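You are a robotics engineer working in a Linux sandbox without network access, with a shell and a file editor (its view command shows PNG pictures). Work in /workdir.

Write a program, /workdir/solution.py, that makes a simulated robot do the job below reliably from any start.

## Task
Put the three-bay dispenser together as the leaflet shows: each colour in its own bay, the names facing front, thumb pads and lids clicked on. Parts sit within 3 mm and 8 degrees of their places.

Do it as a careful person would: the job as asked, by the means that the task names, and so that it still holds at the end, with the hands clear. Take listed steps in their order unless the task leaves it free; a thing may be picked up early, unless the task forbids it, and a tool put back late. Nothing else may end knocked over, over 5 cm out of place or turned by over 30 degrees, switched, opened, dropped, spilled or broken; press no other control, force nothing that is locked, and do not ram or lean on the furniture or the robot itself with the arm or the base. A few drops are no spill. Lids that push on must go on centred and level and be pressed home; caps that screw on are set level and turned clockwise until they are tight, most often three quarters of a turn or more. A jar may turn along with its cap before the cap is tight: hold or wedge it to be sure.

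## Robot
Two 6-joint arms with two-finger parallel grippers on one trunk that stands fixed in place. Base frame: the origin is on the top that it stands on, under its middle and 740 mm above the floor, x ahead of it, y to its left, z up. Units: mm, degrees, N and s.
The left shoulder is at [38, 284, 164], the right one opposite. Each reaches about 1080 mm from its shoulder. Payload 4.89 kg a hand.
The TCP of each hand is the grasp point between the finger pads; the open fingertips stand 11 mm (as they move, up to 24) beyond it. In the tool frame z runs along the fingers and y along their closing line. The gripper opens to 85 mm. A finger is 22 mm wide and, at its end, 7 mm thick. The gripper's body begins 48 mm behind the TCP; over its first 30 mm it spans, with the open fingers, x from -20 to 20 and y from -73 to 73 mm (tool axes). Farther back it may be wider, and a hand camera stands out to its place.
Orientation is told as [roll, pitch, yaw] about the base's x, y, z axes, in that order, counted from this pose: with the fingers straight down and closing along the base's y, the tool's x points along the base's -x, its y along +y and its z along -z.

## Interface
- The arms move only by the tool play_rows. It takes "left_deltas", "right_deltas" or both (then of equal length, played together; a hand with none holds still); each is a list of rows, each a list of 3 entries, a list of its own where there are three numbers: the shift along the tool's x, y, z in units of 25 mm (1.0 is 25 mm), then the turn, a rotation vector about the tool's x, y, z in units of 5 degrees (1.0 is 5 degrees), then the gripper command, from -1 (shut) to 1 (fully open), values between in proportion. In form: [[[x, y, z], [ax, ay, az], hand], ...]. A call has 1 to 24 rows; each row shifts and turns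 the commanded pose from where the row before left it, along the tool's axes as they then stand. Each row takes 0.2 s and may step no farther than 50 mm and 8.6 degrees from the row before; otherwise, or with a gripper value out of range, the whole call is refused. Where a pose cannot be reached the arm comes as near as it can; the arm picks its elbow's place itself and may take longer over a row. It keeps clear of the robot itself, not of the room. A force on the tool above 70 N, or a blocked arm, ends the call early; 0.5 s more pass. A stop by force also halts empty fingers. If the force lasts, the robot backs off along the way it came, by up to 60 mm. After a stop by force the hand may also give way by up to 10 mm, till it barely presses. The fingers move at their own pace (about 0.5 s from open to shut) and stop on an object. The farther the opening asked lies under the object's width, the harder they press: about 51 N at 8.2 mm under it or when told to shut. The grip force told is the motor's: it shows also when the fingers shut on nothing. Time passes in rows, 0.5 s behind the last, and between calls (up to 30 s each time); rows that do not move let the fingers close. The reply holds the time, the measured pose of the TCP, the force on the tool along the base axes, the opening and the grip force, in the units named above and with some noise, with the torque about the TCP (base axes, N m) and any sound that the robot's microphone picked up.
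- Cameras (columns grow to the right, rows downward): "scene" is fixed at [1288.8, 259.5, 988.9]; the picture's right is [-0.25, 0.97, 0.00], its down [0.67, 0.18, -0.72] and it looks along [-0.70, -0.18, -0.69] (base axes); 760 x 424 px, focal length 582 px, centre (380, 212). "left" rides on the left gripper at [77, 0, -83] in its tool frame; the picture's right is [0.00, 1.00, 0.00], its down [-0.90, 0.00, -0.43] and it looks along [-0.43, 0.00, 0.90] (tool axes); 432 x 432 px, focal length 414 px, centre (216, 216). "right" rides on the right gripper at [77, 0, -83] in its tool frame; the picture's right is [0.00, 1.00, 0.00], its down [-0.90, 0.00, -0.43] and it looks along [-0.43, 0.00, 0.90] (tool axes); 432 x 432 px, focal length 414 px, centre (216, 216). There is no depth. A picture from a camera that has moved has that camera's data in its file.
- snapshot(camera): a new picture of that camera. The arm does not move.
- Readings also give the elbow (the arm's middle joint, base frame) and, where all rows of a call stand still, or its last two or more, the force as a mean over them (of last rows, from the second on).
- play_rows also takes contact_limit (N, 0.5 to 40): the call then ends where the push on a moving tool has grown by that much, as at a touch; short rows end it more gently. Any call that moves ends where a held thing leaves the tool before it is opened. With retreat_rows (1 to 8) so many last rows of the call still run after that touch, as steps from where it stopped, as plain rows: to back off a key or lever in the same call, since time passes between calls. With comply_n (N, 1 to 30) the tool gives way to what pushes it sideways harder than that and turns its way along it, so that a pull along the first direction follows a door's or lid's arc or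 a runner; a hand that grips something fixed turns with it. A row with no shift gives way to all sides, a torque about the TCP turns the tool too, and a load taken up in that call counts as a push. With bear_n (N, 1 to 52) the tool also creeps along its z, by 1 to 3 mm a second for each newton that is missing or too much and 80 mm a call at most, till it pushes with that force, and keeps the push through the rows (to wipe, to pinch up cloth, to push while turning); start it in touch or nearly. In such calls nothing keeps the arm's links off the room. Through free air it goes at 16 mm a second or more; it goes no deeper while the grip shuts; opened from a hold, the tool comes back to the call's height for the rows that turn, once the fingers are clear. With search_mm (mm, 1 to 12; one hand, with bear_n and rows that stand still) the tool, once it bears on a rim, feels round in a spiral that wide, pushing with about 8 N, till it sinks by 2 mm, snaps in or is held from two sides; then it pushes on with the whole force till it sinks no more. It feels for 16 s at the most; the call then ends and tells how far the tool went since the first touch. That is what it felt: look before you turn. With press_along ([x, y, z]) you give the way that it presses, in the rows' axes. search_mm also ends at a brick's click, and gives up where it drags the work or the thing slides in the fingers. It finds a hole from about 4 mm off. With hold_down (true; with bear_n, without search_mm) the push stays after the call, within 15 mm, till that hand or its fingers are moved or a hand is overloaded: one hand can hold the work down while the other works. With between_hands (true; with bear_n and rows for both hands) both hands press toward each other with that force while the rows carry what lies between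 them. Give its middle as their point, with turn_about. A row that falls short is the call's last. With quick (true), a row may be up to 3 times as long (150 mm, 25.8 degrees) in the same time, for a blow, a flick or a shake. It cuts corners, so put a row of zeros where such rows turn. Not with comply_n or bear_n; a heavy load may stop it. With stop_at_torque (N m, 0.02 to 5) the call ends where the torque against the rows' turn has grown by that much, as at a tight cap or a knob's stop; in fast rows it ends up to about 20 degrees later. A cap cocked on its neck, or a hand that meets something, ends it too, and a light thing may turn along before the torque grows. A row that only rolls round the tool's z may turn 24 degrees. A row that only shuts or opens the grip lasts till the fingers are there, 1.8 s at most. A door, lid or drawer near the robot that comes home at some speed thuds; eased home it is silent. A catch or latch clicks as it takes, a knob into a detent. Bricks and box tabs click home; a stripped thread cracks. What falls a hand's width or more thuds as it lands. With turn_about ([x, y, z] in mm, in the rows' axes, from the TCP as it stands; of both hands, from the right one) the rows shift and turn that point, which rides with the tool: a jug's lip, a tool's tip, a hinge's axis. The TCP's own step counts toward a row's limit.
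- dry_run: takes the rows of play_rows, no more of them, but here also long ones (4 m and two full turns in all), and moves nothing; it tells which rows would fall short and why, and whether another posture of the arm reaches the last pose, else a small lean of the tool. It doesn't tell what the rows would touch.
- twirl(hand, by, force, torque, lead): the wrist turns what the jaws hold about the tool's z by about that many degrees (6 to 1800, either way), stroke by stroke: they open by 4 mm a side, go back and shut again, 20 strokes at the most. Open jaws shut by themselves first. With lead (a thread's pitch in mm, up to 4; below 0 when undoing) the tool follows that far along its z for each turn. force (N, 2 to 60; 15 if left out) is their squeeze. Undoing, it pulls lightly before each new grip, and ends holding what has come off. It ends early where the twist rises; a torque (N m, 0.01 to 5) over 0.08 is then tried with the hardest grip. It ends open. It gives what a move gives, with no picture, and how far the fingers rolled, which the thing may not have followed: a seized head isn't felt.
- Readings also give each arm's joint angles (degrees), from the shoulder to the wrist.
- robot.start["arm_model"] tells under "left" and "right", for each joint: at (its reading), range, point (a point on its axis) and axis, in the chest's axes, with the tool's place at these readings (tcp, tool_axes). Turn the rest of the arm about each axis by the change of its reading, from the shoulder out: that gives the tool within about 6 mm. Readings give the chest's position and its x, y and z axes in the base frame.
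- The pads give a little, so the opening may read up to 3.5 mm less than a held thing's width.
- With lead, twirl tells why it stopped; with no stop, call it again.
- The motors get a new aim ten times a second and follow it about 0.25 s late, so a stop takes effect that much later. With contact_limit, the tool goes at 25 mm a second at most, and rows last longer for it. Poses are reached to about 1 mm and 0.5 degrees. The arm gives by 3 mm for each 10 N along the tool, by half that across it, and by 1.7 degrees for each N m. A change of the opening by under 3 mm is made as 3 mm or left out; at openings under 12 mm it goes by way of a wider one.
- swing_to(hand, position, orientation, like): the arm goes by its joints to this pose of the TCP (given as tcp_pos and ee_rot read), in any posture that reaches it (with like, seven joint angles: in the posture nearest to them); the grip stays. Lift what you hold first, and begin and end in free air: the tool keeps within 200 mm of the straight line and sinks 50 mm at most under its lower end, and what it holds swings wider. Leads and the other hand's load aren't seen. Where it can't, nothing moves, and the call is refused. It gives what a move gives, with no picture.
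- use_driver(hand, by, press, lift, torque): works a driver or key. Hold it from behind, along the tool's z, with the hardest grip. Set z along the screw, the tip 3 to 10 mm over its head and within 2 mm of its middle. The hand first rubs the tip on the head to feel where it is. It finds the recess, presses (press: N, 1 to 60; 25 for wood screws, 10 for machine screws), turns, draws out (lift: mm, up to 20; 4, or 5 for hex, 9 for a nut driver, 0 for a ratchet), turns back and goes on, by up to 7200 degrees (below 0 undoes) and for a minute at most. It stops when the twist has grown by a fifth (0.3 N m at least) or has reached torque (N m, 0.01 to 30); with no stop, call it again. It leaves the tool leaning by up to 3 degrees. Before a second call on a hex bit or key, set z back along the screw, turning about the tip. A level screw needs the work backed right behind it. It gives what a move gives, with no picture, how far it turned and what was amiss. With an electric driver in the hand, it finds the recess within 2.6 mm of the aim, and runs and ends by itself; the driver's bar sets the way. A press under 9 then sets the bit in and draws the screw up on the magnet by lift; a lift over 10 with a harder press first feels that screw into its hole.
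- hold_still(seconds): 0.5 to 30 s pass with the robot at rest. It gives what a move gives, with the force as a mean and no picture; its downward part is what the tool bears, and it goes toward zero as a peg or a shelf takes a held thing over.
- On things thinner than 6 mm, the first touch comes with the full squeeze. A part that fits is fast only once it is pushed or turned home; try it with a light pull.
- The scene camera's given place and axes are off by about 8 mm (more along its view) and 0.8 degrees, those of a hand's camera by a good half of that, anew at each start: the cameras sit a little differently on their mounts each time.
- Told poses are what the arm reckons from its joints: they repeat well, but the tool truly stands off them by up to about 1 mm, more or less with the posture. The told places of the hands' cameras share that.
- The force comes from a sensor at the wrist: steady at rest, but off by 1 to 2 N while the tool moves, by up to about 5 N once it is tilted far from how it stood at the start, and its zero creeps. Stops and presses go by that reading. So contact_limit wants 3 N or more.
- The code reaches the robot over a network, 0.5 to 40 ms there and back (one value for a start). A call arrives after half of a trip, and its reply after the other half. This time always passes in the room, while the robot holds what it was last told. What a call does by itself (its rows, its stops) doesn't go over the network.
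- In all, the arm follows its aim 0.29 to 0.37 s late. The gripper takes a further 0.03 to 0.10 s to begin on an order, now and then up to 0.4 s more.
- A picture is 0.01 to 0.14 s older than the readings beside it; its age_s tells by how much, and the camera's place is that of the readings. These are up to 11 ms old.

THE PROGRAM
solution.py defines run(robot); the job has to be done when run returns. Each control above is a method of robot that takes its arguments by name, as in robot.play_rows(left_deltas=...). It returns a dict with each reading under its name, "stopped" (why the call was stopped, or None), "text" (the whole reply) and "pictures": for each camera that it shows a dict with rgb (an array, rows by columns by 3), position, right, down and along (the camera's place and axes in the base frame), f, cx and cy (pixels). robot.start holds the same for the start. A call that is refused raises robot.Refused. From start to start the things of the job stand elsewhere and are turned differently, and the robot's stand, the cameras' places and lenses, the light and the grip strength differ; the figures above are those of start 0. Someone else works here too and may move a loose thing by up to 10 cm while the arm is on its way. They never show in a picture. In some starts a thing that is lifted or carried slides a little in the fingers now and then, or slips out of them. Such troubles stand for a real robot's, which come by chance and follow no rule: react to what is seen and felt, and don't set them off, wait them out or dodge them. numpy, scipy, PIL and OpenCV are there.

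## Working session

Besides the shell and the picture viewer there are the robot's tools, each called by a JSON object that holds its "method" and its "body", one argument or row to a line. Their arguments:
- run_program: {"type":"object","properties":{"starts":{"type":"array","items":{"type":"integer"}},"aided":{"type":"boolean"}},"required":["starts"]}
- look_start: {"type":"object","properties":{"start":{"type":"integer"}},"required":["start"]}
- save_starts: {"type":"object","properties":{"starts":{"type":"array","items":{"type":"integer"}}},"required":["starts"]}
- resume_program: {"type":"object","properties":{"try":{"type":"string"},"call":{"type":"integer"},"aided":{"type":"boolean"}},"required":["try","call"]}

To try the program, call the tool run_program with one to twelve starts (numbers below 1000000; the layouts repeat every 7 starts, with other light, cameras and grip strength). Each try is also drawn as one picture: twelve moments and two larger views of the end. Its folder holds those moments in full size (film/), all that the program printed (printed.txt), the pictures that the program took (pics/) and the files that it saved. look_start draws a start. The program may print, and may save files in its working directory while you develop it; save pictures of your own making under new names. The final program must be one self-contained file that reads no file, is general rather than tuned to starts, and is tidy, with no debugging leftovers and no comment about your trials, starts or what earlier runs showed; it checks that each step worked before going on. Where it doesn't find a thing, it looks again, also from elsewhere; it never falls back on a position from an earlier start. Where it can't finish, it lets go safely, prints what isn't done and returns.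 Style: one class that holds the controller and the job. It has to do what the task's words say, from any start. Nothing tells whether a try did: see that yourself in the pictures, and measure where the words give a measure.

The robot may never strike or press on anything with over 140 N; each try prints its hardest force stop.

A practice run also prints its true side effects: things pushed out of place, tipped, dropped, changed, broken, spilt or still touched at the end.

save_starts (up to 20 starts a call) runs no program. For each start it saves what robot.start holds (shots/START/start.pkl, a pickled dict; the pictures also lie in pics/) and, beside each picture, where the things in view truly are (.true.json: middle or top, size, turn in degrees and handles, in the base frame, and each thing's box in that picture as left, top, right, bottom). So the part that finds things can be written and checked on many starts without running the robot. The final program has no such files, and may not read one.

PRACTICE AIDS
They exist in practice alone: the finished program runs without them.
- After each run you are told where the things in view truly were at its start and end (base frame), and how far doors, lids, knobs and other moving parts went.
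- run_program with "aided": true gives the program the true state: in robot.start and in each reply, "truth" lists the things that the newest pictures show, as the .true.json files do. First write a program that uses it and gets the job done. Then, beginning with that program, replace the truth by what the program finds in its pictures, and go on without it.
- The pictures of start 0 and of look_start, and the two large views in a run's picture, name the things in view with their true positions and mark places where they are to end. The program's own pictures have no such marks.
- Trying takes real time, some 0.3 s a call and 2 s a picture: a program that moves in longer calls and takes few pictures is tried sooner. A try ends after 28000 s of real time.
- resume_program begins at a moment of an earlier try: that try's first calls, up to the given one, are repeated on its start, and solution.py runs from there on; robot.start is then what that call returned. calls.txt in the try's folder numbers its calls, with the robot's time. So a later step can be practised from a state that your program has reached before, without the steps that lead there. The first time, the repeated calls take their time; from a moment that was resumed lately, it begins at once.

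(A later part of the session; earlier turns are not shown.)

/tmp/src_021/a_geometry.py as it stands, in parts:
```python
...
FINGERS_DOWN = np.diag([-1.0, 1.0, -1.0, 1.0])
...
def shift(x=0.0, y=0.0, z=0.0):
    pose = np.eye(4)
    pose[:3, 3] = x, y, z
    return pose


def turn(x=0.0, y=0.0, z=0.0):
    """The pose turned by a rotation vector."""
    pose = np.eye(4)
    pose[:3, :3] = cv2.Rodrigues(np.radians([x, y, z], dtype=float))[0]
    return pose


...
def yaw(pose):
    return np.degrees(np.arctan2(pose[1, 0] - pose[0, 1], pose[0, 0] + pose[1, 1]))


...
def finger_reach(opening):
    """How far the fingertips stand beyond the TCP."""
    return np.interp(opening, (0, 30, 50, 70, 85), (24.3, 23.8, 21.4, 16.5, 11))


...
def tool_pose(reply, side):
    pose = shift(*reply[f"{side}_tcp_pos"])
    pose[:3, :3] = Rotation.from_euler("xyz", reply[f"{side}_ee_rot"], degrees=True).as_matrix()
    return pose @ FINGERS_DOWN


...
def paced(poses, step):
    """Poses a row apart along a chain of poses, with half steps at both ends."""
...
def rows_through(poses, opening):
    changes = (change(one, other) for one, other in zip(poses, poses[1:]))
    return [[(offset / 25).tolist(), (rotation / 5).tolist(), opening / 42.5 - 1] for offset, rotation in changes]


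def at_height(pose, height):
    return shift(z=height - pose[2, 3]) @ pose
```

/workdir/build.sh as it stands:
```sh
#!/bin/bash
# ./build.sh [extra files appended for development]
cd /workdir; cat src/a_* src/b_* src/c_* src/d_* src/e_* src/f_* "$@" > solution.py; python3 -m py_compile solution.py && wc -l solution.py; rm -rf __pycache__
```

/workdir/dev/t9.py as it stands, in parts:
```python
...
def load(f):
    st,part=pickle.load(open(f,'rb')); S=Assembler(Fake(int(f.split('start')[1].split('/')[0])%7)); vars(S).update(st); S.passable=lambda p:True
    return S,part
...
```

```bash
cd /workdir && cat > dev/probe.py <<'E'


def run(robot):
    r = robot.hold_still(seconds=0.5)
    state = Record(aim=tool_pose(r, "right"))

    def play(poses, opening, **o):
        rows = rows_through([state.aim, *poses], opening)
        for i in range(0, len(rows), 24):
            r = robot.play_rows(right_deltas=rows[i:i + 24], **o)
        state.aim = tool_pose(r, "right") if r["stopped"] else poses[-1]
        return r

    def go(goal, opening, step=40, **o):
        return play(paced([state.aim, goal], step), opening, **o)

    def lids():
        r = robot.snapshot(camera="scene")
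        print([(t["name"][:9], t["centre"], t.get("tilt")) for t in r.get("truth", []) if "chamber" in t["name"]])

    lids()
    top = shift(*PLACE, 210 + finger_reach(0)) @ turn(z=yaw(state.aim @ FINGERS_DOWN)) @ FINGERS_DOWN
    go(at_height(state.aim, 340), 0)
    go(at_height(top, 340), 0)
    r = go(shift(z=8) @ top, 0, 20)
    f0 = np.array(r["right_ft_force"])
    r = go(shift(z=-2) @ top, 0, 3, contact_limit=4)
    for _ in range(16):
        f = np.array(r["right_ft_force"]) - f0
        print("z %.1f f %.0f heard %s;" % (r["right_tcp_pos"][2], f[2], r.get("heard")), end=" ")
        if f[2] > 48:
            break
        r = play([shift(z=-1.5) @ state.aim], 0)
    go(at_height(top, 340), 0, 20)
    print()
    lids()


PLACE = 326, -4
E
cat src/a_geometry.py dev/probe.py > solution.py && python3 -m py_compile solution.py && rm -rf __pycache__ && echo ok
```

```text
ok
```

{"method": "resume_program", "body": {
  "try": "021_start29",
  "call": 783,
  "aided": true
}}

```text
start 29: the program ran to its end; ended at 888 s after 23 calls; force stops 0; side effects: none; picture: runs/022_start29/film.png
truly, at the start (base frame, mm): dispenser frame middle [333.0, -14.0, 56.0], turned 36.0 degrees; dispenser pump middle [65.0, -211.0, 37.0], turned 51.0 degrees; shampoo chamber middle [601.0, 297.0, 54.0], turned 45.0 degrees; dispenser pump middle [106.0, -161.0, 37.0], turned 51.0 degrees; rinse chamber middle [474.0, 170.0, 54.0], turned 45.0 degrees; dispenser pump middle [147.0, -110.0, 37.0], turned 51.0 degrees; gel chamber middle [537.0, 233.0, 54.0], turned 45.0 degrees; chamber lid middle [544.0, 99.0, 17.0], turned 45.0 degrees; yellow thumb pad middle [188.0, -227.0, 13.0], turned 51.0 degrees; chamber lid middle [608.0, 163.0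, 17.0], turned 45.0 degrees; pink thumb pad middle [229.0, -176.0, 13.0], turned 51.0 degrees; chamber lid middle [672.0, 226.0, 17.0], turned 45.0 degrees; teal thumb pad middle [146.0, -277.0, 13.0], turned 51.0 degrees; dispenser tray middle [573.0, 198.0, 6.0], turned 45.0 degrees; dispenser leaflet middle [207.0, 257.0, 133.0], turned 44.0 degrees
truly, at the end (base frame, mm): dispenser frame middle [333.0, -14.0, 56.0], turned 36.0 degrees; shampoo chamber middle [270.0, -45.0, 142.0], turned 35.0 degrees; rinse chamber middle [327.0, -3.0, 142.0], turned 36.0 degrees; gel chamber middle [382.0, 38.0, 142.0], turned 36.0 degrees; chamber lid middle [270.0, -45.0, 198.0], turned 35.0 degrees; yellow thumb pad middle [300.0, -87.0, 85.0], turned 117.0 degrees; chamber lid middle [327.0, -3.0, 199.0], turned 36.0 degrees; pink thumb pad middle [357.0, -46.0, 85.0], turned -30.0 degrees; chamber lid middle [382.0, 38.0, 198.0], turned 36.0 degrees; teal thumb pad middle [413.0, -4.0, 85.0], turned 113.0 degrees; dispenser leaflet middle [207.0, 257.0, 133.0], turned 44.0 degrees; dispenser fittings tray middle [149.0, -195.0, 16.0], turned 51.0 degrees
[('shampoo c', [270.0, -45.0, 142.0], 0), ('rinse cha', [326.0, -4.0, 142.0], 0), ('gel chamb', [382.0, 38.0, 142.0], 0), ('chamber l', [270.0, -45.0, 198.0], 0), ('chamber l', [326.0, -4.0, 199.0], 0), ('chamber l', [382.0, 38.0, 198.0], 0)]
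z 235.4 f 1 heard None; z 235.3 f 2 heard None; z 235.3 f 7 heard None; z 235.2 f 10 heard None; z 235.3 f 15 heard None; z 235.3 f 17 heard None; z 235.2 f 21 heard None; z 235.2 f 23 heard None; z 235.2 f 28 heard None; z 235.2 f 31 heard None; z 235.1 f 36 heard None; z 235.1 f 38 heard None; z 235.1 f 42 heard None; z 235.0 f 45 heard None; z 235.0 f 48 heard None; z 235.0 f 52 heard None; 
[('shampoo c', [270.0, -45.0, 142.0], 0), ('rinse cha', [327.0, -3.0, 142.0], 0), ('gel chamb', [382.0, 38.0, 142.0], 0), ('chamber l', [270.0, -45.0, 198.0], 0), ('chamber l', [327.0, -3.0, 199.0], 0), ('chamber l', [382.0, 38.0, 198.0], 0)]
```

```bash
cd /workdir && python3 - <<'E'
s=open('dev/probe.py').read()
i=s.index('    lids()\n    top'); j=s.index('\n\nPLACE')
s=s[:i]+'''    lids()
    top = shift(*PLACE, 199 + finger_reach(14)) @ turn(z=YAW) @ FINGERS_DOWN
    go(at_height(state.aim, 340), 30)
    go(at_height(top, 340), 30)
    go(shift(z=20) @ top, 30, 20)
    r = go(top, 30, 5)
    f0 = np.array(r["right_ft_force"])
    r = play([state.aim], 0)
    for _ in range(12):
        r = play([shift(z=2) @ state.aim], 0)
        f = np.array(r["right_ft_force"]) - f0
        print("z %.1f f %.1f w %.1f heard %s;" % (r["right_tcp_pos"][2], f[2], r["right_gripper_width"], r.get("heard")), end=" ")
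    print()
    lids()
'''+'\n\nPLACE, YAW = (326, -4), 36\n'
open('dev/probe2.py','w').write(s)
E
cat src/a_geometry.py dev/probe2.py > solution.py && python3 -m py_compile solution.py && rm -rf __pycache__ && echo ok
```

```text
ok
```

{"method": "resume_program", "body": {
  "try": "021_start29",
  "call": 783,
  "aided": true
}}

```text
start 29: the program ran to its end; ended at 885 s after 20 calls; force stops 0; side effects: dp lid rinse is still touched; picture: runs/023_start29/film.png
truly, at the start (base frame, mm): dispenser frame middle [333.0, -14.0, 56.0], turned 36.0 degrees; dispenser pump middle [65.0, -211.0, 37.0], turned 51.0 degrees; shampoo chamber middle [601.0, 297.0, 54.0], turned 45.0 degrees; dispenser pump middle [106.0, -161.0, 37.0], turned 51.0 degrees; rinse chamber middle [474.0, 170.0, 54.0], turned 45.0 degrees; dispenser pump middle [147.0, -110.0, 37.0], turned 51.0 degrees; gel chamber middle [537.0, 233.0, 54.0], turned 45.0 degrees; chamber lid middle [544.0, 99.0, 17.0], turned 45.0 degrees; yellow thumb pad middle [188.0, -227.0, 13.0], turned 51.0 degrees; chamber lid middle [608.0, 163.0, 17.0], turned 45.0 degrees; pink thumb pad middle [229.0, -176.0, 13.0], turned 51.0 degrees; chamber lid middle [672.0, 226.0, 17.0], turned 45.0 degrees; teal thumb pad middle [146.0, -277.0, 13.0], turned 51.0 degrees; dispenser tray middle [573.0, 198.0, 6.0], turned 45.0 degrees; dispenser leaflet middle [207.0, 257.0, 133.0], turned 44.0 degrees
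truly, at the end (base frame, mm): dispenser frame middle [333.0, -14.0, 56.0], turned 36.0 degrees; shampoo chamber middle [270.0, -45.0, 142.0], turned 35.0 degrees; rinse chamber middle [327.0, -5.0, 164.0], turned 36.0 degrees; gel chamber middle [382.0, 38.0, 142.0], turned 36.0 degrees; chamber lid middle [270.0, -45.0, 198.0], turned 35.0 degrees; yellow thumb pad middle [300.0, -87.0, 85.0], turned 117.0 degrees; chamber lid middle [327.0, -4.0, 220.0], turned 36.0 degrees; pink thumb pad middle [357.0, -46.0, 85.0], turned -30.0 degrees; chamber lid middle [382.0, 38.0, 198.0], turned 36.0 degrees; teal thumb pad middle [413.0, -4.0, 85.0], turned 113.0 degrees; dispenser leaflet middle [207.0, 257.0, 133.0], turned 44.0 degrees; dispenser fittings tray middle [149.0, -195.0, 16.0], turned 51.0 degrees; dispenser tray middle [573.0, 198.0, 6.0], turned 45.0 degrees
[('shampoo c', [270.0, -45.0, 142.0], 0), ('rinse cha', [326.0, -4.0, 142.0], 0), ('gel chamb', [382.0, 38.0, 142.0], 0), ('chamber l', [270.0, -45.0, 198.0], 0), ('chamber l', [326.0, -4.0, 199.0], 0), ('chamber l', [382.0, 38.0, 198.0], 0)]
z 223.6 f 0.6 w 14.0 heard None; z 224.1 f -3.1 w 14.0 heard None; z 226.3 f -3.5 w 14.0 heard None; z 228.6 f -4.0 w 14.0 heard None; z 230.6 f -3.9 w 14.0 heard None; z 233.0 f -4.0 w 14.0 heard None; z 234.8 f -3.9 w 14.0 heard None; z 237.1 f -4.0 w 14.0 heard None; z 238.6 f -3.8 w 14.0 heard None; z 240.9 f -3.8 w 14.0 heard None; z 242.7 f -3.6 w 14.0 heard None; z 244.9 f -3.9 w 14.0 heard None; 
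[('shampoo c', [270.0, -45.0, 142.0], 0), ('rinse cha', [327.0, -5.0, 164.0], 0), ('gel chamb', [382.0, 38.0, 142.0], 0), ('chamber l', [270.0, -45.0, 198.0], 0), ('chamber l', [327.0, -4.0, 220.0], 0), ('chamber l', [382.0, 38.0, 198.0], 0)]
```

```bash
cd /workdir && ./build.sh && cmp solution.py /tmp/solution_021.py && cmp solution.py runs/021_start33/solution.py && echo restored && python3 - <<'E'
import numpy as np
# frame x,y,yaw | chambers (x,y,yaw)*3 | lids (x,y,yaw)*3 | pads (x,y)*3   as told at the end of each try
D={26:[(350,49,57),[(302,-3,58),(339,55,57),(377,114,57)],[(302,-3,58),(339,55,57),(377,114,57)],[(346,-32),(383,27),(421,86)]],
27:[(344,-14,45),[(286,-55,45),(335,-6,45),(384,43,45)],[(286,-55,45),(335,-6,45),(384,43,45)],[(322,-92),(371,-42),(421,7)]],
28:[(324,20,55),[(274,-30,54),(314,28,54),(355,85,55)],[(274,-30,54),(314,28,54),(355,85,55)],[(316,-60),(356,-2),(396,55)]],
29:[(333,-14,36),[(270,-45,35),(326,-4,36),(382,38,36)],[(270,-45,35),(326,-4,36),(382,38,36)],[(300,-87),(357,-46),(413,-4)]],
30:[(337,8,24),[(268,-9,23),(333,20,24),(397,49,24)],[(268,-9,23),(333,20,24),(397,49,24)],[(290,-57),(354,-28),(418,1)]],
31:[(371,73,49),[(314,28,48),(362,81,48),(408,134,48)],[(314,28,48),(362,81,48),(408,134,48)],[(354,-6),(400,46),(447,99)]],
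32:[(311,72,44),[(252,32,43),(303,82,44),(353,130,44)],[(252,33,43),(303,82,44),(353,130,44)],[(288,-5),(339,44),(389,92)]],
33:[(350,49,57),[(303,-4,57),(340,55,57),(378,115,58)],[(303,-4,57),(340,55,57),(378,115,58)],[(346,-32),(383,27),(421,86)]],
34:[(378,-65,46),[(320,-105,46),(369,-56,45),(418,-6,45)],[(320,-105,46),(369,-56,45),(418,-6,45)],[(357,-143),(406,-93),(455,-43)]],
35:[(324,20,55),[(273,-29,54),(314,29,55),(354,84,55)],[(273,-29,54),(314,29,55),(354,84,55)],[(316,-60),(356,-2),(396,55)]],
36:[(333,-14,36),[(270,-45,36),(326,-4,36),(382,38,36)],[(270,-45,36),(326,-4,36),(382,38,36)],[(300,-87),(357,-46),(413,-4)]],
37:[(337,8,24),[(269,-9,24),(332,19,25),(396,49,25)],[(269,-9,24),(332,19,25),(396,49,25)],[(290,-57),(354,-28),(418,1)]]}
for s,(f,ch,li,pa) in D.items():
    a=np.radians(f[2]); R=np.array([[np.cos(a),-np.sin(a)],[np.sin(a),np.cos(a)]])
    e=lambda ps,y:max(np.linalg.norm(np.array(p[:2])-f[:2]-R@(x,y)) for p,x in zip(ps,(-70,0,70)))
    print(s,'chamber %.1f lid %.1f pad %.1f mm, turn %d deg'%(e(ch,12.8),e(li,12.8),e(pa,-39.2),max(abs(p[2]-f[2]) for p in ch+li)))
E
awk '{printf "%s:%s:%s ", $1,int($2),substr($4,1,4)}' runs/021_start33/calls.txt | tr ' ' '\n' | tail -175 | tr '\n' ' '; ls runs/021_start33/pics/*.png | tail -26 | xargs -n1 basename | tr '\n' ' '
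```

```text
1436 solution.py
restored
26 chamber 1.0 lid 1.0 pad 1.6 mm, turn 1 deg
27 chamber 1.6 lid 1.6 pad 0.8 mm, turn 0 deg
28 chamber 1.4 lid 1.4 pad 0.5 mm, turn 1 deg
29 chamber 1.2 lid 1.2 pad 1.0 mm, turn 1 deg
30 chamber 1.5 lid 1.5 pad 1.2 mm, turn 1 deg
31 chamber 1.5 lid 1.5 pad 1.4 mm, turn 1 deg
32 chamber 1.2 lid 1.2 pad 0.8 mm, turn 1 deg
33 chamber 2.2 lid 2.2 pad 1.6 mm, turn 1 deg
34 chamber 1.5 lid 1.5 pad 1.1 mm, turn 1 deg
35 chamber 1.7 lid 1.7 pad 0.5 mm, turn 1 deg
36 chamber 1.2 lid 1.2 pad 1.0 mm, turn 0 deg
37 chamber 1.2 lid 1.2 pad 1.2 mm, turn 1 deg
446:537:play 447:537:snap 448:538:play 449:539:play 450:540:play 451:542:play 452:543:play 453:544:dry_ 454:548:play 455:549:play 456:549:snap 457:551:play 458:552:play 459:553:play 460:555:play 461:555:play 462:556:play 463:557:play 464:558:play 465:559:play 466:560:play 467:562:play 468:562:snap 469:562:dry_ 470:565:play 471:566:play 472:566:snap 473:567:dry_ 474:570:play 475:571:play 476:571:snap 477:572:dry_ 478:573:dry_ 479:573:dry_ 480:576:play 481:577:play 482:577:snap 483:578:play 484:579:play 485:580:play 486:583:play 487:583:snap 488:584:play 489:585:play 490:586:dry_ 491:590:play 492:591:play 493:591:snap 494:593:play 495:595:play 496:596:play 497:596:play 498:597:play 499:598:play 500:599:play 501:601:play 502:601:snap 503:601:dry_ 504:604:play 505:605:play 506:605:snap 507:606:dry_ 508:611:play 509:612:play 510:612:snap 511:613:dry_ 512:613:dry_ 513:613:dry_ 514:618:play 515:619:play 516:619:snap 517:620:play 518:621:play 519:622:play 520:625:play 521:625:snap 522:626:play 523:627:play 524:628:play 525:628:dry_ 526:633:play 527:634:play 528:634:snap 529:636:play 530:637:play 531:638:play 532:639:play 533:640:play 534:641:play 535:642:play 536:643:play 537:644:play 538:645:play 539:645:play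 540:646:play 541:647:play 542:648:play 543:649:play 544:651:play 545:651:snap 546:651:dry_ 547:652:play 548:654:play 549:655:play 550:656:play 551:657:play 552:658:play 553:659:play 554:660:play 555:661:play 556:662:play 557:663:play 558:664:play 559:665:play 560:665:play 561:666:play 562:667:play 563:668:play 564:669:play 565:670:play 566:671:play 567:672:play 568:674:play 569:674:snap 570:674:dry_ 571:675:play 572:675:dry_ 573:678:play 574:679:play 575:679:snap 576:679:dry_ 577:681:play 578:682:play 579:682:snap 580:682:dry_ 581:684:play 582:685:play 583:685:snap 584:715:dry_ 585:717:play 586:718:play 587:718:snap 588:719:dry_ 589:722:play 590:723:play 591:723:snap 592:724:snap 593:724:dry_ 594:726:play 595:727:play 596:728:play 597:729:play 598:730:play 599:732:play 600:733:play 601:734:play 602:735:play 603:736:play 604:737:play 605:738:play 606:739:play 607:740:play 608:740:snap 609:741:dry_ 610:747:play 611:748:play 612:749:play 613:749:snap 614:750:dry_ 615:753:play 616:754:play 617:754:snap 618:755:dry_ 619:758:play 620:759:play 486_right.png 488_right.png 498_right.png 510_right.png 514_right.png 519_right.png 525_right.png 530_right.png 536_right.png 546_right.png 550_right.png 554_right.png 560_right.png 565_right.png 573_right.png 590_right.png 615_right.png 621_right.png 625_right.png 629_right.png 634_right.png 638_right.png 639_right.png 655_right.png 660_right.png 665_right.png 
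```

View /workdir/runs/021_start33/film.png

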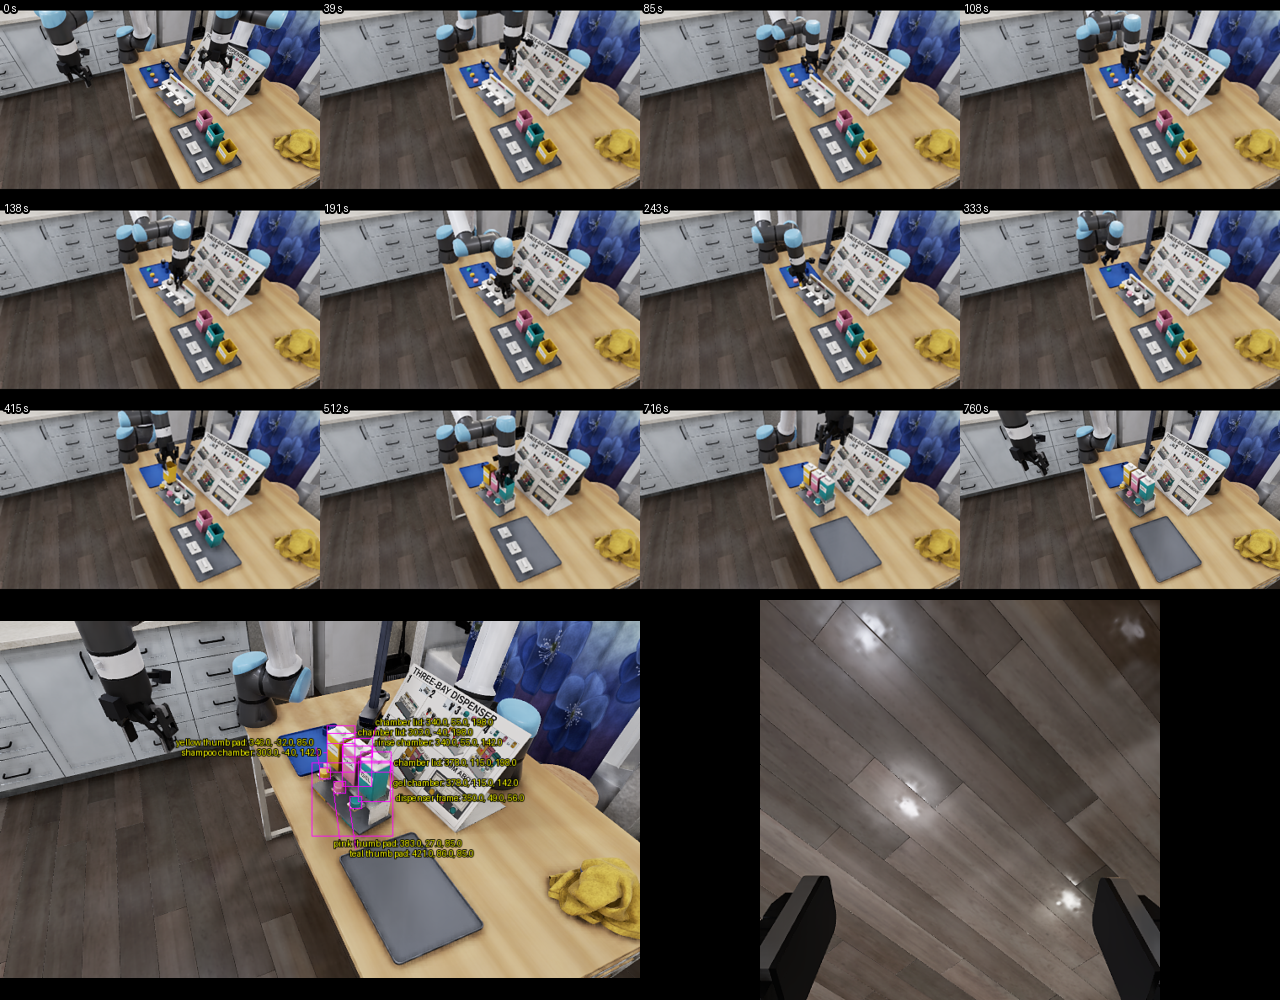

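{"method": "run_program", "body": {
  "starts": [38,39,40,41,42,43,44,45,46,47,48,49]
}}

```text
start 38: the program ran to its end; ended at 703 s after 582 calls; force stops 0; side effects: none; picture: runs/024_start38/film.png
truly, at the start (base frame, mm): dispenser frame middle [371.0, 73.0, 56.0], turned 49.0 degrees; dispenser pump middle [107.0, -164.0, 37.0], turned 56.0 degrees; shampoo chamber middle [591.0, 382.0, 54.0], turned 44.0 degrees; dispenser pump middle [144.0, -111.0, 37.0], turned 56.0 degrees; rinse chamber middle [461.0, 258.0, 54.0], turned 44.0 degrees; dispenser pump middle [180.0, -57.0, 37.0], turned 56.0 degrees; gel chamber middle [526.0, 320.0, 54.0], turned 44.0 degrees; chamber lid middle [531.0, 186.0, 17.0], turned 44.0 degrees; yellow thumb pad middle [231.0, -170.0, 13.0], turned 56.0 degrees; chamber lid middle [596.0, 248.0, 17.0], turned 44.0 degrees; pink thumb pad middle [267.0, -116.0, 13.0], turned 56.0 degrees; chamber lid middle [661.0, 310.0, 17.0], turned 44.0 degrees; teal thumb pad middle [194.0, -223.0, 13.0], turned 56.0 degrees; dispenser tray middle [561.0, 284.0, 6.0], turned 44.0 degrees; dispenser leaflet middle [201.0, 248.0, 133.0], turned 56.0 degrees
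truly, at the end (base frame, mm): dispenser frame middle [371.0, 73.0, 56.0], turned 49.0 degrees; shampoo chamber middle [315.0, 28.0, 142.0], turned 49.0 degrees; rinse chamber middle [361.0, 81.0, 142.0], turned 49.0 degrees; gel chamber middle [407.0, 134.0, 142.0], turned 50.0 degrees; chamber lid middle [315.0, 28.0, 198.0], turned 49.0 degrees; yellow thumb pad middle [354.0, -6.0, 85.0], turned 104.0 degrees; chamber lid middle [361.0, 81.0, 198.0], turned 49.0 degrees; pink thumb pad middle [400.0, 47.0, 85.0], turned 76.0 degrees; chamber lid middle [407.0, 134.0, 198.0], turned 50.0 degrees; teal thumb pad middle [447.0, 99.0, 85.0], turned 131.0 degrees
The dispenser is put together.

start 39: the program ran to its end; ended at 759 s after 612 calls; force stops 0; side effects: none; picture: runs/024_start39/film.png
truly, at the start (base frame, mm): dispenser frame middle [311.0, 72.0, 56.0], turned 44.0 degrees; dispenser pump middle [65.0, -128.0, 37.0], turned 45.0 degrees; shampoo chamber middle [616.0, 356.0, 54.0], turned 45.0 degrees; dispenser pump middle [111.0, -82.0, 37.0], turned 45.0 degrees; rinse chamber middle [489.0, 227.0, 54.0], turned 45.0 degrees; dispenser pump middle [157.0, -37.0, 37.0], turned 45.0 degrees; gel chamber middle [552.0, 291.0, 54.0], turned 45.0 degrees; chamber lid middle [560.0, 157.0, 17.0], turned 45.0 degrees; yellow thumb pad middle [185.0, -157.0, 13.0], turned 45.0 degrees; chamber lid middle [624.0, 221.0, 17.0], turned 45.0 degrees; pink thumb pad middle [231.0, -111.0, 13.0], turned 45.0 degrees; chamber lid middle [687.0, 285.0, 17.0], turned 45.0 degrees; teal thumb pad middle [138.0, -203.0, 13.0], turned 45.0 degrees; dispenser leaflet middle [240.0, 300.0, 133.0], turned 56.0 degrees; dispenser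 tray middle [588.0, 256.0, 6.0], turned 45.0 degrees
truly, at the end (base frame, mm): dispenser frame middle [311.0, 72.0, 56.0], turned 44.0 degrees; shampoo chamber middle [253.0, 33.0, 142.0], turned 43.0 degrees; rinse chamber middle [302.0, 81.0, 142.0], turned 44.0 degrees; gel chamber middle [353.0, 130.0, 142.0], turned 45.0 degrees; chamber lid middle [253.0, 33.0, 198.0], turned 43.0 degrees; yellow thumb pad middle [288.0, -5.0, 85.0], turned 86.0 degrees; chamber lid middle [302.0, 81.0, 198.0], turned 44.0 degrees; pink thumb pad middle [339.0, 44.0, 85.0], turned 60.0 degrees; chamber lid middle [353.0, 130.0, 198.0], turned 45.0 degrees; teal thumb pad middle [389.0, 92.0, 85.0], turned 95.0 degrees
Looking again: the pad could not be made out where it was expected.
Looking again: the pad could not be made out where it was expected.
The dispenser is put together.

start 40: the program ran to its end; ended at 729 s after 641 calls; force stops 0; side effects: none; picture: runs/024_start40/film.png
truly, at the start (base frame, mm): dispenser frame middle [350.0, 49.0, 56.0], turned 57.0 degrees; dispenser pump middle [70.0, -138.0, 37.0], turned 45.0 degrees; shampoo chamber middle [601.0, 368.0, 54.0], turned 45.0 degrees; dispenser pump middle [116.0, -92.0, 37.0], turned 45.0 degrees; rinse chamber middle [474.0, 240.0, 54.0], turned 45.0 degrees; dispenser pump middle [162.0, -46.0, 37.0], turned 45.0 degrees; gel chamber middle [537.0, 304.0, 54.0], turned 45.0 degrees; chamber lid middle [544.0, 170.0, 17.0], turned 45.0 degrees; yellow thumb pad middle [190.0, -166.0, 13.0], turned 45.0 degrees; chamber lid middle [608.0, 233.0, 17.0], turned 45.0 degrees; pink thumb pad middle [236.0, -120.0, 13.0], turned 45.0 degrees; chamber lid middle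 [672.0, 297.0, 17.0], turned 45.0 degrees; teal thumb pad middle [144.0, -212.0, 13.0], turned 45.0 degrees; dispenser leaflet middle [146.0, 238.0, 133.0], turned 53.0 degrees; dispenser tray middle [573.0, 269.0, 6.0], turned 45.0 degrees
truly, at the end (base frame, mm): dispenser frame middle [350.0, 49.0, 56.0], turned 57.0 degrees; shampoo chamber middle [302.0, -4.0, 142.0], turned 58.0 degrees; rinse chamber middle [340.0, 55.0, 142.0], turned 58.0 degrees; gel chamber middle [377.0, 115.0, 142.0], turned 58.0 degrees; chamber lid middle [302.0, -4.0, 198.0], turned 58.0 degrees; yellow thumb pad middle [345.0, -32.0, 85.0], turned -18.0 degrees; chamber lid middle [340.0, 55.0, 198.0], turned 58.0 degrees; pink thumb pad middle [383.0, 27.0, 85.0], turned 68.0 degrees; chamber lid middle [377.0, 115.0, 198.0], turned 58.0 degrees; teal thumb pad middle [421.0, 86.0, 85.0], turned -48.0 degrees
Looking again: the pad is no longer where it was.
The dispenser is put together.

start 41: the program ran to its end; ended at 697 s after 651 calls; force stops 0; side effects: none; picture: runs/024_start41/film.png
truly, at the start (base frame, mm): dispenser frame middle [343.0, -14.0, 56.0], turned 45.0 degrees; dispenser pump middle [62.0, -175.0, 37.0], turned 37.0 degrees; shampoo chamber middle [601.0, 297.0, 54.0], turned 45.0 degrees; dispenser pump middle [114.0, -136.0, 37.0], turned 37.0 degrees; rinse chamber middle [474.0, 170.0, 54.0], turned 45.0 degrees; dispenser pump middle [166.0, -96.0, 37.0], turned 37.0 degrees; gel chamber middle [537.0, 233.0, 54.0], turned 45.0 degrees; chamber lid middle [544.0, 99.0, 17.0], turned 45.0 degrees; yellow thumb pad middle [177.0, -219.0, 13.0], turned 37.0 degrees; chamber lid middle [608.0, 163.0, 17.0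], turned 45.0 degrees; pink thumb pad middle [229.0, -180.0, 13.0], turned 37.0 degrees; chamber lid middle [672.0, 226.0, 17.0], turned 45.0 degrees; teal thumb pad middle [125.0, -258.0, 13.0], turned 37.0 degrees; dispenser tray middle [573.0, 198.0, 6.0], turned 45.0 degrees
truly, at the end (base frame, mm): dispenser frame middle [344.0, -14.0, 56.0], turned 45.0 degrees; shampoo chamber middle [285.0, -55.0, 142.0], turned 44.0 degrees; rinse chamber middle [334.0, -6.0, 142.0], turned 45.0 degrees; gel chamber middle [384.0, 43.0, 142.0], turned 44.0 degrees; chamber lid middle [285.0, -55.0, 198.0], turned 44.0 degrees; yellow thumb pad middle [322.0, -92.0, 85.0], turned 50.0 degrees; chamber lid middle [334.0, -6.0, 198.0], turned 45.0 degrees; pink thumb pad middle [372.0, -42.0, 85.0], turned -38.0 degrees; chamber lid middle [384.0, 43.0, 198.0], turned 44.0 degrees; teal thumb pad middle [421.0, 7.0, 85.0], turned -66.0 degrees
Looking again: the pad is no longer where it was.
The dispenser is put together.

start 42: the program ran to its end; ended at 698 s after 598 calls; force stops 0; side effects: none; picture: runs/024_start42/film.png
truly, at the start (base frame, mm): dispenser frame middle [324.0, 20.0, 56.0], turned 55.0 degrees; dispenser pump middle [76.0, -207.0, 37.0], turned 48.0 degrees; shampoo chamber middle [601.0, 297.0, 54.0], turned 45.0 degrees; dispenser pump middle [119.0, -159.0, 37.0], turned 48.0 degrees; rinse chamber middle [474.0, 170.0, 54.0], turned 45.0 degrees; dispenser pump middle [163.0, -111.0, 37.0], turned 48.0 degrees; gel chamber middle [537.0, 233.0, 54.0], turned 45.0 degrees; chamber lid middle [544.0, 99.0, 17.0], turned 45.0 degrees; yellow thumb pad middle [197.0, -230.0, 13.0], turned 48.0 degrees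; chamber lid middle [608.0, 163.0, 17.0], turned 45.0 degrees; pink thumb pad middle [241.0, -181.0, 13.0], turned 48.0 degrees; chamber lid middle [672.0, 226.0, 17.0], turned 45.0 degrees; teal thumb pad middle [153.0, -278.0, 13.0], turned 48.0 degrees; dispenser tray middle [573.0, 198.0, 6.0], turned 45.0 degrees; dispenser leaflet middle [189.0, 244.0, 133.0], turned 56.0 degrees
truly, at the end (base frame, mm): dispenser frame middle [324.0, 20.0, 56.0], turned 55.0 degrees; shampoo chamber middle [274.0, -29.0, 142.0], turned 55.0 degrees; rinse chamber middle [314.0, 27.0, 142.0], turned 55.0 degrees; gel chamber middle [354.0, 84.0, 142.0], turned 55.0 degrees; chamber lid middle [274.0, -29.0, 198.0], turned 55.0 degrees; yellow thumb pad middle [316.0, -60.0, 85.0], turned 131.0 degrees; chamber lid middle [314.0, 27.0, 198.0], turned 55.0 degrees; pink thumb pad middle [356.0, -2.0, 85.0], turned 132.0 degrees; chamber lid middle [354.0, 84.0, 198.0], turned 55.0 degrees; teal thumb pad middle [396.0, 55.0, 85.0], turned 137.0 degrees
Looking again: the pad is no longer where it was.
The dispenser is put together.

start 43: the program ran to its end; ended at 711 s after 572 calls; force stops 0; side effects: none; picture: runs/024_start43/film.png
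truly, at the start (base frame, mm): dispenser frame middle [333.0, -14.0, 56.0], turned 36.0 degrees; dispenser pump middle [65.0, -211.0, 37.0], turned 51.0 degrees; shampoo chamber middle [601.0, 297.0, 54.0], turned 45.0 degrees; dispenser pump middle [106.0, -161.0, 37.0], turned 51.0 degrees; rinse chamber middle [474.0, 170.0, 54.0], turned 45.0 degrees; dispenser pump middle [147.0, -110.0, 37.0], turned 51.0 degrees; gel chamber middle [537.0, 233.0, 54.0], turned 45.0 degrees; chamber lid middle [544.0, 99.0, 17.0], turned 45.0 degrees; yellow thumb pad middle [188.0, -227.0, 13.0], turned 51.0 degrees; chamber lid middle [608.0, 163.0, 17.0], turned 45.0 degrees; pink thumb pad middle [229.0, -176.0, 13.0], turned 51.0 degrees; chamber lid middle [672.0, 226.0, 17.0], turned 45.0 degrees; teal thumb pad middle [146.0, -277.0, 13.0], turned 51.0 degrees; dispenser tray middle [573.0, 198.0, 6.0], turned 45.0 degrees; dispenser leaflet middle [207.0, 257.0, 133.0], turned 44.0 degrees
truly, at the end (base frame, mm): dispenser frame middle [333.0, -14.0, 56.0], turned 36.0 degrees; shampoo chamber middle [270.0, -45.0, 142.0], turned 35.0 degrees; rinse chamber middle [327.0, -4.0, 142.0], turned 36.0 degrees; gel chamber middle [383.0, 37.0, 142.0], turned 35.0 degrees; chamber lid middle [270.0, -45.0, 198.0], turned 35.0 degrees; yellow thumb pad middle [300.0, -87.0, 85.0], turned 115.0 degrees; chamber lid middle [327.0, -4.0, 198.0], turned 36.0 degrees; pink thumb pad middle [357.0, -46.0, 85.0], turned -33.0 degrees; chamber lid middle [383.0, 37.0, 198.0], turned 35.0 degrees; teal thumb pad middle [413.0, -4.0, 85.0], turned 116.0 degrees
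The dispenser is put together.

start 44: the program ran to its end; ended at 751 s after 669 calls; force stops 0; side effects: none; picture: runs/024_start44/film.png
truly, at the start (base frame, mm): dispenser frame middle [337.0, 8.0, 56.0], turned 24.0 degrees; dispenser pump middle [57.0, -184.0, 37.0], turned 37.0 degrees; shampoo chamber middle [608.0, 287.0, 54.0], turned 46.0 degrees; dispenser pump middle [109.0, -145.0, 37.0], turned 37.0 degrees; rinse chamber middle [481.0, 159.0, 54.0], turned 46.0 degrees; dispenser pump middle [161.0, -106.0, 37.0], turned 37.0 degrees; gel chamber middle [544.0, 223.0, 54.0], turned 46.0 degrees; chamber lid middle [553.0, 89.0, 17.0], turned 46.0 degrees; yellow thumb pad middle [173.0, -229.0, 13.0], turned 37.0 degrees; chamber lid middle [616.0, 153.0, 17.0], turned 46.0 degrees; pink thumb pad middle [224.0, -190.0, 13.0], turned 37.0 degrees; chamber lid middle [679.0, 217.0, 17.0], turned 46.0 degrees; teal thumb pad middle [121.0, -268.0, 13.0], turned 37.0 degrees; dispenser leaflet middle [177.0, 245.0, 133.0], turned 38.0 degrees; dispenser tray middle [580.0, 188.0, 6.0], turned 46.0 degrees
truly, at the end (base frame, mm): dispenser frame middle [337.0, 8.0, 56.0], turned 24.0 degrees; shampoo chamber middle [269.0, -9.0, 142.0], turned 24.0 degrees; rinse chamber middle [332.0, 19.0, 142.0], turned 24.0 degrees; gel chamber middle [396.0, 48.0, 142.0], turned 24.0 degrees; chamber lid middle [269.0, -9.0, 198.0], turned 24.0 degrees; yellow thumb pad middle [290.0, -57.0, 85.0], turned 66.0 degrees; chamber lid middle [332.0, 19.0, 198.0], turned 24.0 degrees; pink thumb pad middle [354.0, -28.0, 85.0], turned 89.0 degrees; chamber lid middle [396.0, 48.0, 198.0], turned 24.0 degrees; teal thumb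 pad middle [418.0, 1.0, 85.0], turned 91.0 degrees
Looking again: the lid slipped out of the fingers.
The dispenser is put together.

start 45: the program ran to its end; ended at 897 s after 754 calls; force stops 0; side effects: none; picture: runs/024_start45/film.png
truly, at the start (base frame, mm): dispenser frame middle [371.0, 73.0, 56.0], turned 49.0 degrees; dispenser pump middle [107.0, -164.0, 37.0], turned 56.0 degrees; shampoo chamber middle [591.0, 382.0, 54.0], turned 44.0 degrees; dispenser pump middle [144.0, -111.0, 37.0], turned 56.0 degrees; rinse chamber middle [461.0, 258.0, 54.0], turned 44.0 degrees; dispenser pump middle [180.0, -57.0, 37.0], turned 56.0 degrees; gel chamber middle [526.0, 320.0, 54.0], turned 44.0 degrees; chamber lid middle [531.0, 186.0, 17.0], turned 44.0 degrees; yellow thumb pad middle [231.0, -170.0, 13.0], turned 56.0 degrees; chamber lid middle [596.0, 248.0, 17.0], turned 44.0 degrees; pink thumb pad middle [267.0, -116.0, 13.0], turned 56.0 degrees; chamber lid middle [661.0, 310.0, 17.0], turned 44.0 degrees; teal thumb pad middle [194.0, -223.0, 13.0], turned 56.0 degrees; dispenser tray middle [561.0, 284.0, 6.0], turned 44.0 degrees; dispenser leaflet middle [201.0, 248.0, 133.0], turned 56.0 degrees
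truly, at the end (base frame, mm): dispenser frame middle [371.0, 73.0, 56.0], turned 49.0 degrees; shampoo chamber middle [315.0, 28.0, 142.0], turned 50.0 degrees; rinse chamber middle [362.0, 80.0, 142.0], turned 49.0 degrees; gel chamber middle [407.0, 133.0, 142.0], turned 49.0 degrees; chamber lid middle [315.0, 28.0, 198.0], turned 50.0 degrees; yellow thumb pad middle [354.0, -6.0, 85.0], turned 106.0 degrees; chamber lid middle [362.0, 80.0, 198.0], turned 49.0 degrees; pink thumb pad middle [400.0, 46.0, 85.0], turned -101.0 degrees; chamber lid middle [407.0, 133.0, 198.0], turned 49.0 degrees; teal thumb pad middle [447.0, 99.0, 85.0], turned 135.0 degrees
Looking again: the pad slipped out of the fingers.
The dispenser is put together.

start 46: the program ran to its end; ended at 679 s after 565 calls; force stops 0; side effects: none; picture: runs/024_start46/film.png
truly, at the start (base frame, mm): dispenser frame middle [311.0, 72.0, 56.0], turned 44.0 degrees; dispenser pump middle [65.0, -128.0, 37.0], turned 45.0 degrees; shampoo chamber middle [616.0, 356.0, 54.0], turned 45.0 degrees; dispenser pump middle [111.0, -82.0, 37.0], turned 45.0 degrees; rinse chamber middle [489.0, 227.0, 54.0], turned 45.0 degrees; dispenser pump middle [157.0, -37.0, 37.0], turned 45.0 degrees; gel chamber middle [552.0, 291.0, 54.0], turned 45.0 degrees; chamber lid middle [560.0, 157.0, 17.0], turned 45.0 degrees; yellow thumb pad middle [185.0, -157.0, 13.0], turned 45.0 degrees; chamber lid middle [624.0, 221.0, 17.0], turned 45.0 degrees; pink thumb pad middle [231.0, -111.0, 13.0], turned 45.0 degrees; chamber lid middle [687.0, 285.0, 17.0], turned 45.0 degrees; teal thumb pad middle [138.0, -203.0, 13.0], turned 45.0 degrees; dispenser leaflet middle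 [240.0, 300.0, 133.0], turned 56.0 degrees; dispenser tray middle [588.0, 256.0, 6.0], turned 45.0 degrees
truly, at the end (base frame, mm): dispenser frame middle [311.0, 72.0, 56.0], turned 44.0 degrees; shampoo chamber middle [252.0, 32.0, 142.0], turned 44.0 degrees; rinse chamber middle [302.0, 81.0, 142.0], turned 44.0 degrees; gel chamber middle [353.0, 129.0, 142.0], turned 44.0 degrees; chamber lid middle [252.0, 32.0, 198.0], turned 44.0 degrees; yellow thumb pad middle [288.0, -5.0, 85.0], turned 87.0 degrees; chamber lid middle [302.0, 81.0, 198.0], turned 44.0 degrees; pink thumb pad middle [339.0, 44.0, 85.0], turned 59.0 degrees; chamber lid middle [353.0, 129.0, 198.0], turned 45.0 degrees; teal thumb pad middle [389.0, 92.0, 85.0], turned 90.0 degrees
The dispenser is put together.

start 47: the program ran to its end; ended at 794 s after 689 calls; force stops 0; side effects: none; picture: runs/024_start47/film.png
truly, at the start (base frame, mm): dispenser frame middle [350.0, 49.0, 56.0], turned 57.0 degrees; dispenser pump middle [70.0, -138.0, 37.0], turned 45.0 degrees; shampoo chamber middle [601.0, 368.0, 54.0], turned 45.0 degrees; dispenser pump middle [116.0, -92.0, 37.0], turned 45.0 degrees; rinse chamber middle [474.0, 240.0, 54.0], turned 45.0 degrees; dispenser pump middle [162.0, -46.0, 37.0], turned 45.0 degrees; gel chamber middle [537.0, 304.0, 54.0], turned 45.0 degrees; chamber lid middle [544.0, 170.0, 17.0], turned 45.0 degrees; yellow thumb pad middle [190.0, -166.0, 13.0], turned 45.0 degrees; chamber lid middle [608.0, 233.0, 17.0], turned 45.0 degrees; pink thumb pad middle [236.0, -120.0, 13.0], turned 45.0 degrees; chamber lid middle [672.0, 297.0, 17.0], turned 45.0 degrees; teal thumb pad middle [144.0, -212.0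, 13.0], turned 45.0 degrees; dispenser leaflet middle [146.0, 238.0, 133.0], turned 53.0 degrees; dispenser tray middle [573.0, 269.0, 6.0], turned 45.0 degrees
truly, at the end (base frame, mm): dispenser frame middle [350.0, 49.0, 56.0], turned 57.0 degrees; shampoo chamber middle [302.0, -3.0, 142.0], turned 57.0 degrees; rinse chamber middle [339.0, 55.0, 142.0], turned 58.0 degrees; gel chamber middle [376.0, 114.0, 142.0], turned 58.0 degrees; chamber lid middle [302.0, -3.0, 198.0], turned 57.0 degrees; yellow thumb pad middle [345.0, -32.0, 85.0], turned -15.0 degrees; chamber lid middle [339.0, 55.0, 198.0], turned 58.0 degrees; pink thumb pad middle [383.0, 27.0, 85.0], turned 41.0 degrees; chamber lid middle [376.0, 114.0, 198.0], turned 58.0 degrees; teal thumb pad middle [421.0, 86.0, 85.0], turned 101.0 degrees
Looking again: the pad is no longer where it was.
Looking again: the hand met something.
Looking again: the lid slipped out of the fingers.
The dispenser is put together.

start 48: the program ran to its end; ended at 723 s after 599 calls; force stops 0; side effects: none; picture: runs/024_start48/film.png
truly, at the start (base frame, mm): dispenser frame middle [343.0, -14.0, 56.0], turned 45.0 degrees; dispenser pump middle [62.0, -175.0, 37.0], turned 37.0 degrees; shampoo chamber middle [601.0, 297.0, 54.0], turned 45.0 degrees; dispenser pump middle [114.0, -136.0, 37.0], turned 37.0 degrees; rinse chamber middle [474.0, 170.0, 54.0], turned 45.0 degrees; dispenser pump middle [166.0, -96.0, 37.0], turned 37.0 degrees; gel chamber middle [537.0, 233.0, 54.0], turned 45.0 degrees; chamber lid middle [544.0, 99.0, 17.0], turned 45.0 degrees; yellow thumb pad middle [177.0, -219.0, 13.0], turned 37.0 degrees; chamber lid middle [608.0, 163.0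, 17.0], turned 45.0 degrees; pink thumb pad middle [229.0, -180.0, 13.0], turned 37.0 degrees; chamber lid middle [672.0, 226.0, 17.0], turned 45.0 degrees; teal thumb pad middle [125.0, -258.0, 13.0], turned 37.0 degrees; dispenser tray middle [573.0, 198.0, 6.0], turned 45.0 degrees; dispenser leaflet middle [181.0, 237.0, 133.0], turned 51.0 degrees
truly, at the end (base frame, mm): dispenser frame middle [344.0, -14.0, 56.0], turned 45.0 degrees; shampoo chamber middle [286.0, -55.0, 142.0], turned 45.0 degrees; rinse chamber middle [334.0, -5.0, 142.0], turned 45.0 degrees; gel chamber middle [385.0, 45.0, 142.0], turned 45.0 degrees; chamber lid middle [286.0, -55.0, 198.0], turned 45.0 degrees; yellow thumb pad middle [322.0, -92.0, 85.0], turned 113.0 degrees; chamber lid middle [334.0, -5.0, 198.0], turned 45.0 degrees; pink thumb pad middle [372.0, -42.0, 85.0], turned -34.0 degrees; chamber lid middle [385.0, 45.0, 198.0], turned 45.0 degrees; teal thumb pad middle [421.0, 7.0, 85.0], turned -68.0 degrees
Looking again: the chamber slipped out of the fingers.
The dispenser is put together.

start 49: the program ran to its end; ended at 658 s after 564 calls; force stops 0; side effects: none; picture: runs/024_start49/film.png
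truly, at the start (base frame, mm): dispenser frame middle [324.0, 20.0, 56.0], turned 55.0 degrees; dispenser pump middle [76.0, -207.0, 37.0], turned 48.0 degrees; shampoo chamber middle [601.0, 297.0, 54.0], turned 45.0 degrees; dispenser pump middle [119.0, -159.0, 37.0], turned 48.0 degrees; rinse chamber middle [474.0, 170.0, 54.0], turned 45.0 degrees; dispenser pump middle [163.0, -111.0, 37.0], turned 48.0 degrees; gel chamber middle [537.0, 233.0, 54.0], turned 45.0 degrees; chamber lid middle [544.0, 99.0, 17.0], turned 45.0 degrees; yellow thumb pad middle [197.0, -230.0, 13.0], turned 48.0 degrees; chamber lid middle [608.0, 163.0, 17.0], turned 45.0 degrees; pink thumb pad middle [241.0, -181.0, 13.0], turned 48.0 degrees; chamber lid middle [672.0, 226.0, 17.0], turned 45.0 degrees; teal thumb pad middle [153.0, -278.0, 13.0], turned 48.0 degrees; dispenser tray middle [573.0, 198.0, 6.0], turned 45.0 degrees
truly, at the end (base frame, mm): dispenser frame middle [324.0, 20.0, 56.0], turned 55.0 degrees; shampoo chamber middle [274.0, -30.0, 142.0], turned 54.0 degrees; rinse chamber middle [313.0, 28.0, 142.0], turned 55.0 degrees; gel chamber middle [354.0, 85.0, 142.0], turned 55.0 degrees; chamber lid middle [274.0, -30.0, 198.0], turned 54.0 degrees; yellow thumb pad middle [316.0, -60.0, 85.0], turned 134.0 degrees; chamber lid middle [313.0, 28.0, 198.0], turned 55.0 degrees; pink thumb pad middle [356.0, -2.0, 85.0], turned 132.0 degrees; chamber lid middle [354.0, 85.0, 198.0], turned 55.0 degrees; teal thumb pad middle [396.0, 55.0, 85.0], turned 133.0 degrees
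The dispenser is put together.
```

```bash
cd /workdir && cmp solution.py runs/024_start47/solution.py && echo "same file as tried" && python3 - <<'E'
import numpy as np
D={38:[(371,73,49),[(315,28,49),(361,81,49),(407,134,50)],[(354,-6),(400,47),(447,99)]],
39:[(311,72,44),[(253,33,43),(302,81,44),(353,130,45)],[(288,-5),(339,44),(389,92)]],
40:[(350,49,57),[(302,-4,58),(340,55,58),(377,115,58)],[(345,-32),(383,27),(421,86)]],
41:[(344,-14,45),[(285,-55,44),(334,-6,45),(384,43,44)],[(322,-92),(372,-42),(421,7)]],
42:[(324,20,55),[(274,-29,55),(314,27,55),(354,84,55)],[(316,-60),(356,-2),(396,55)]],
43:[(333,-14,36),[(270,-45,35),(327,-4,36),(383,37,35)],[(300,-87),(357,-46),(413,-4)]],
44:[(337,8,24),[(269,-9,24),(332,19,24),(396,48,24)],[(290,-57),(354,-28),(418,1)]],
45:[(371,73,49),[(315,28,50),(362,80,49),(407,133,49)],[(354,-6),(400,46),(447,99)]],
46:[(311,72,44),[(252,32,44),(302,81,44),(353,129,45)],[(288,-5),(339,44),(389,92)]],
47:[(350,49,57),[(302,-3,57),(339,55,58),(376,114,58)],[(345,-32),(383,27),(421,86)]],
48:[(344,-14,45),[(286,-55,45),(334,-5,45),(385,45,45)],[(322,-92),(372,-42),(421,7)]],
49:[(324,20,55),[(274,-30,54),(313,28,55),(354,85,55)],[(316,-60),(356,-2),(396,55)]]}
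for s,(f,ch,pa) in D.items():
    a=np.radians(f[2]); R=np.array([[np.cos(a),-np.sin(a)],[np.sin(a),np.cos(a)]])
    e=lambda ps,y:max(np.linalg.norm(np.array(p[:2])-f[:2]-R@(x,y)) for p,x in zip(ps,(-70,0,70)))
    print(s,'chamber+lid %.1f pad %.1f mm, turn %d'%(e(ch,12.8),e(pa,-39.2),max(abs(p[2]-f[2]) for p in ch)),end=' | ')
E
echo; cat runs/021_start*/printed.txt runs/024_start*/printed.txt | sort | uniq -c; grep -l slipped runs/021_start*/printed.txt runs/024_start*/printed.txt | wc -l
python3 - <<'E'
import glob,json,os,numpy as np
# surveys show as runs of high camera poses; list them for the tries with setbacks
for run in ('024_start47','024_start39','024_start40','024_start41','024_start42','021_start27'):
    fs=sorted(glob.glob(f'/workdir/runs/{run}/pics/*_right.json'))
    z=[json.load(open(f))['position'][2] for f in fs]
    print(run,[ (os.path.basename(fs[i-1])[:3],os.path.basename(fs[i])[:3]) for i in range(1,len(fs)) if z[i]>505 and z[i-1]<=505])
E
```

```text
same file as tried
38 chamber+lid 0.7 pad 1.2 mm, turn 1 | 39 chamber+lid 1.3 pad 0.8 mm, turn 1 | 40 chamber+lid 1.5 pad 1.0 mm, turn 1 | 41 chamber+lid 1.6 pad 0.8 mm, turn 1 | 42 chamber+lid 1.2 pad 0.5 mm, turn 0 | 43 chamber+lid 1.6 pad 1.0 mm, turn 1 | 44 chamber+lid 1.2 pad 1.2 mm, turn 0 | 45 chamber+lid 1.5 pad 1.4 mm, turn 1 | 46 chamber+lid 1.0 pad 0.8 mm, turn 1 | 47 chamber+lid 1.5 pad 1.0 mm, turn 1 | 48 chamber+lid 1.0 pad 0.8 mm, turn 0 | 49 chamber+lid 0.8 pad 0.5 mm, turn 1 | 
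      4 Looking again: the chamber slipped out of the fingers.
      1 Looking again: the hand met something.
      1 Looking again: the lid did not click.
      2 Looking again: the lid slipped out of the fingers.
      2 Looking again: the pad could not be made out where it was expected.
      5 Looking again: the pad is no longer where it was.
      2 Looking again: the pad slipped out of the fingers.
      1 Looking again: the pump slipped out of the fingers.
      1 Looking again: there is no way to take the lid.
     24 The dispenser is put together.
8
024_start47 [('000', '008'), ('302', '308'), ('489', '504'), ('607', '621')]
024_start39 [('000', '006'), ('298', '305'), ('322', '328')]
024_start40 [('000', '006'), ('287', '294')]
024_start41 [('000', '006'), ('204', '212')]
024_start42 [('000', '006'), ('301', '309')]
021_start27 [('000', '006'), ('189', '196')]
```

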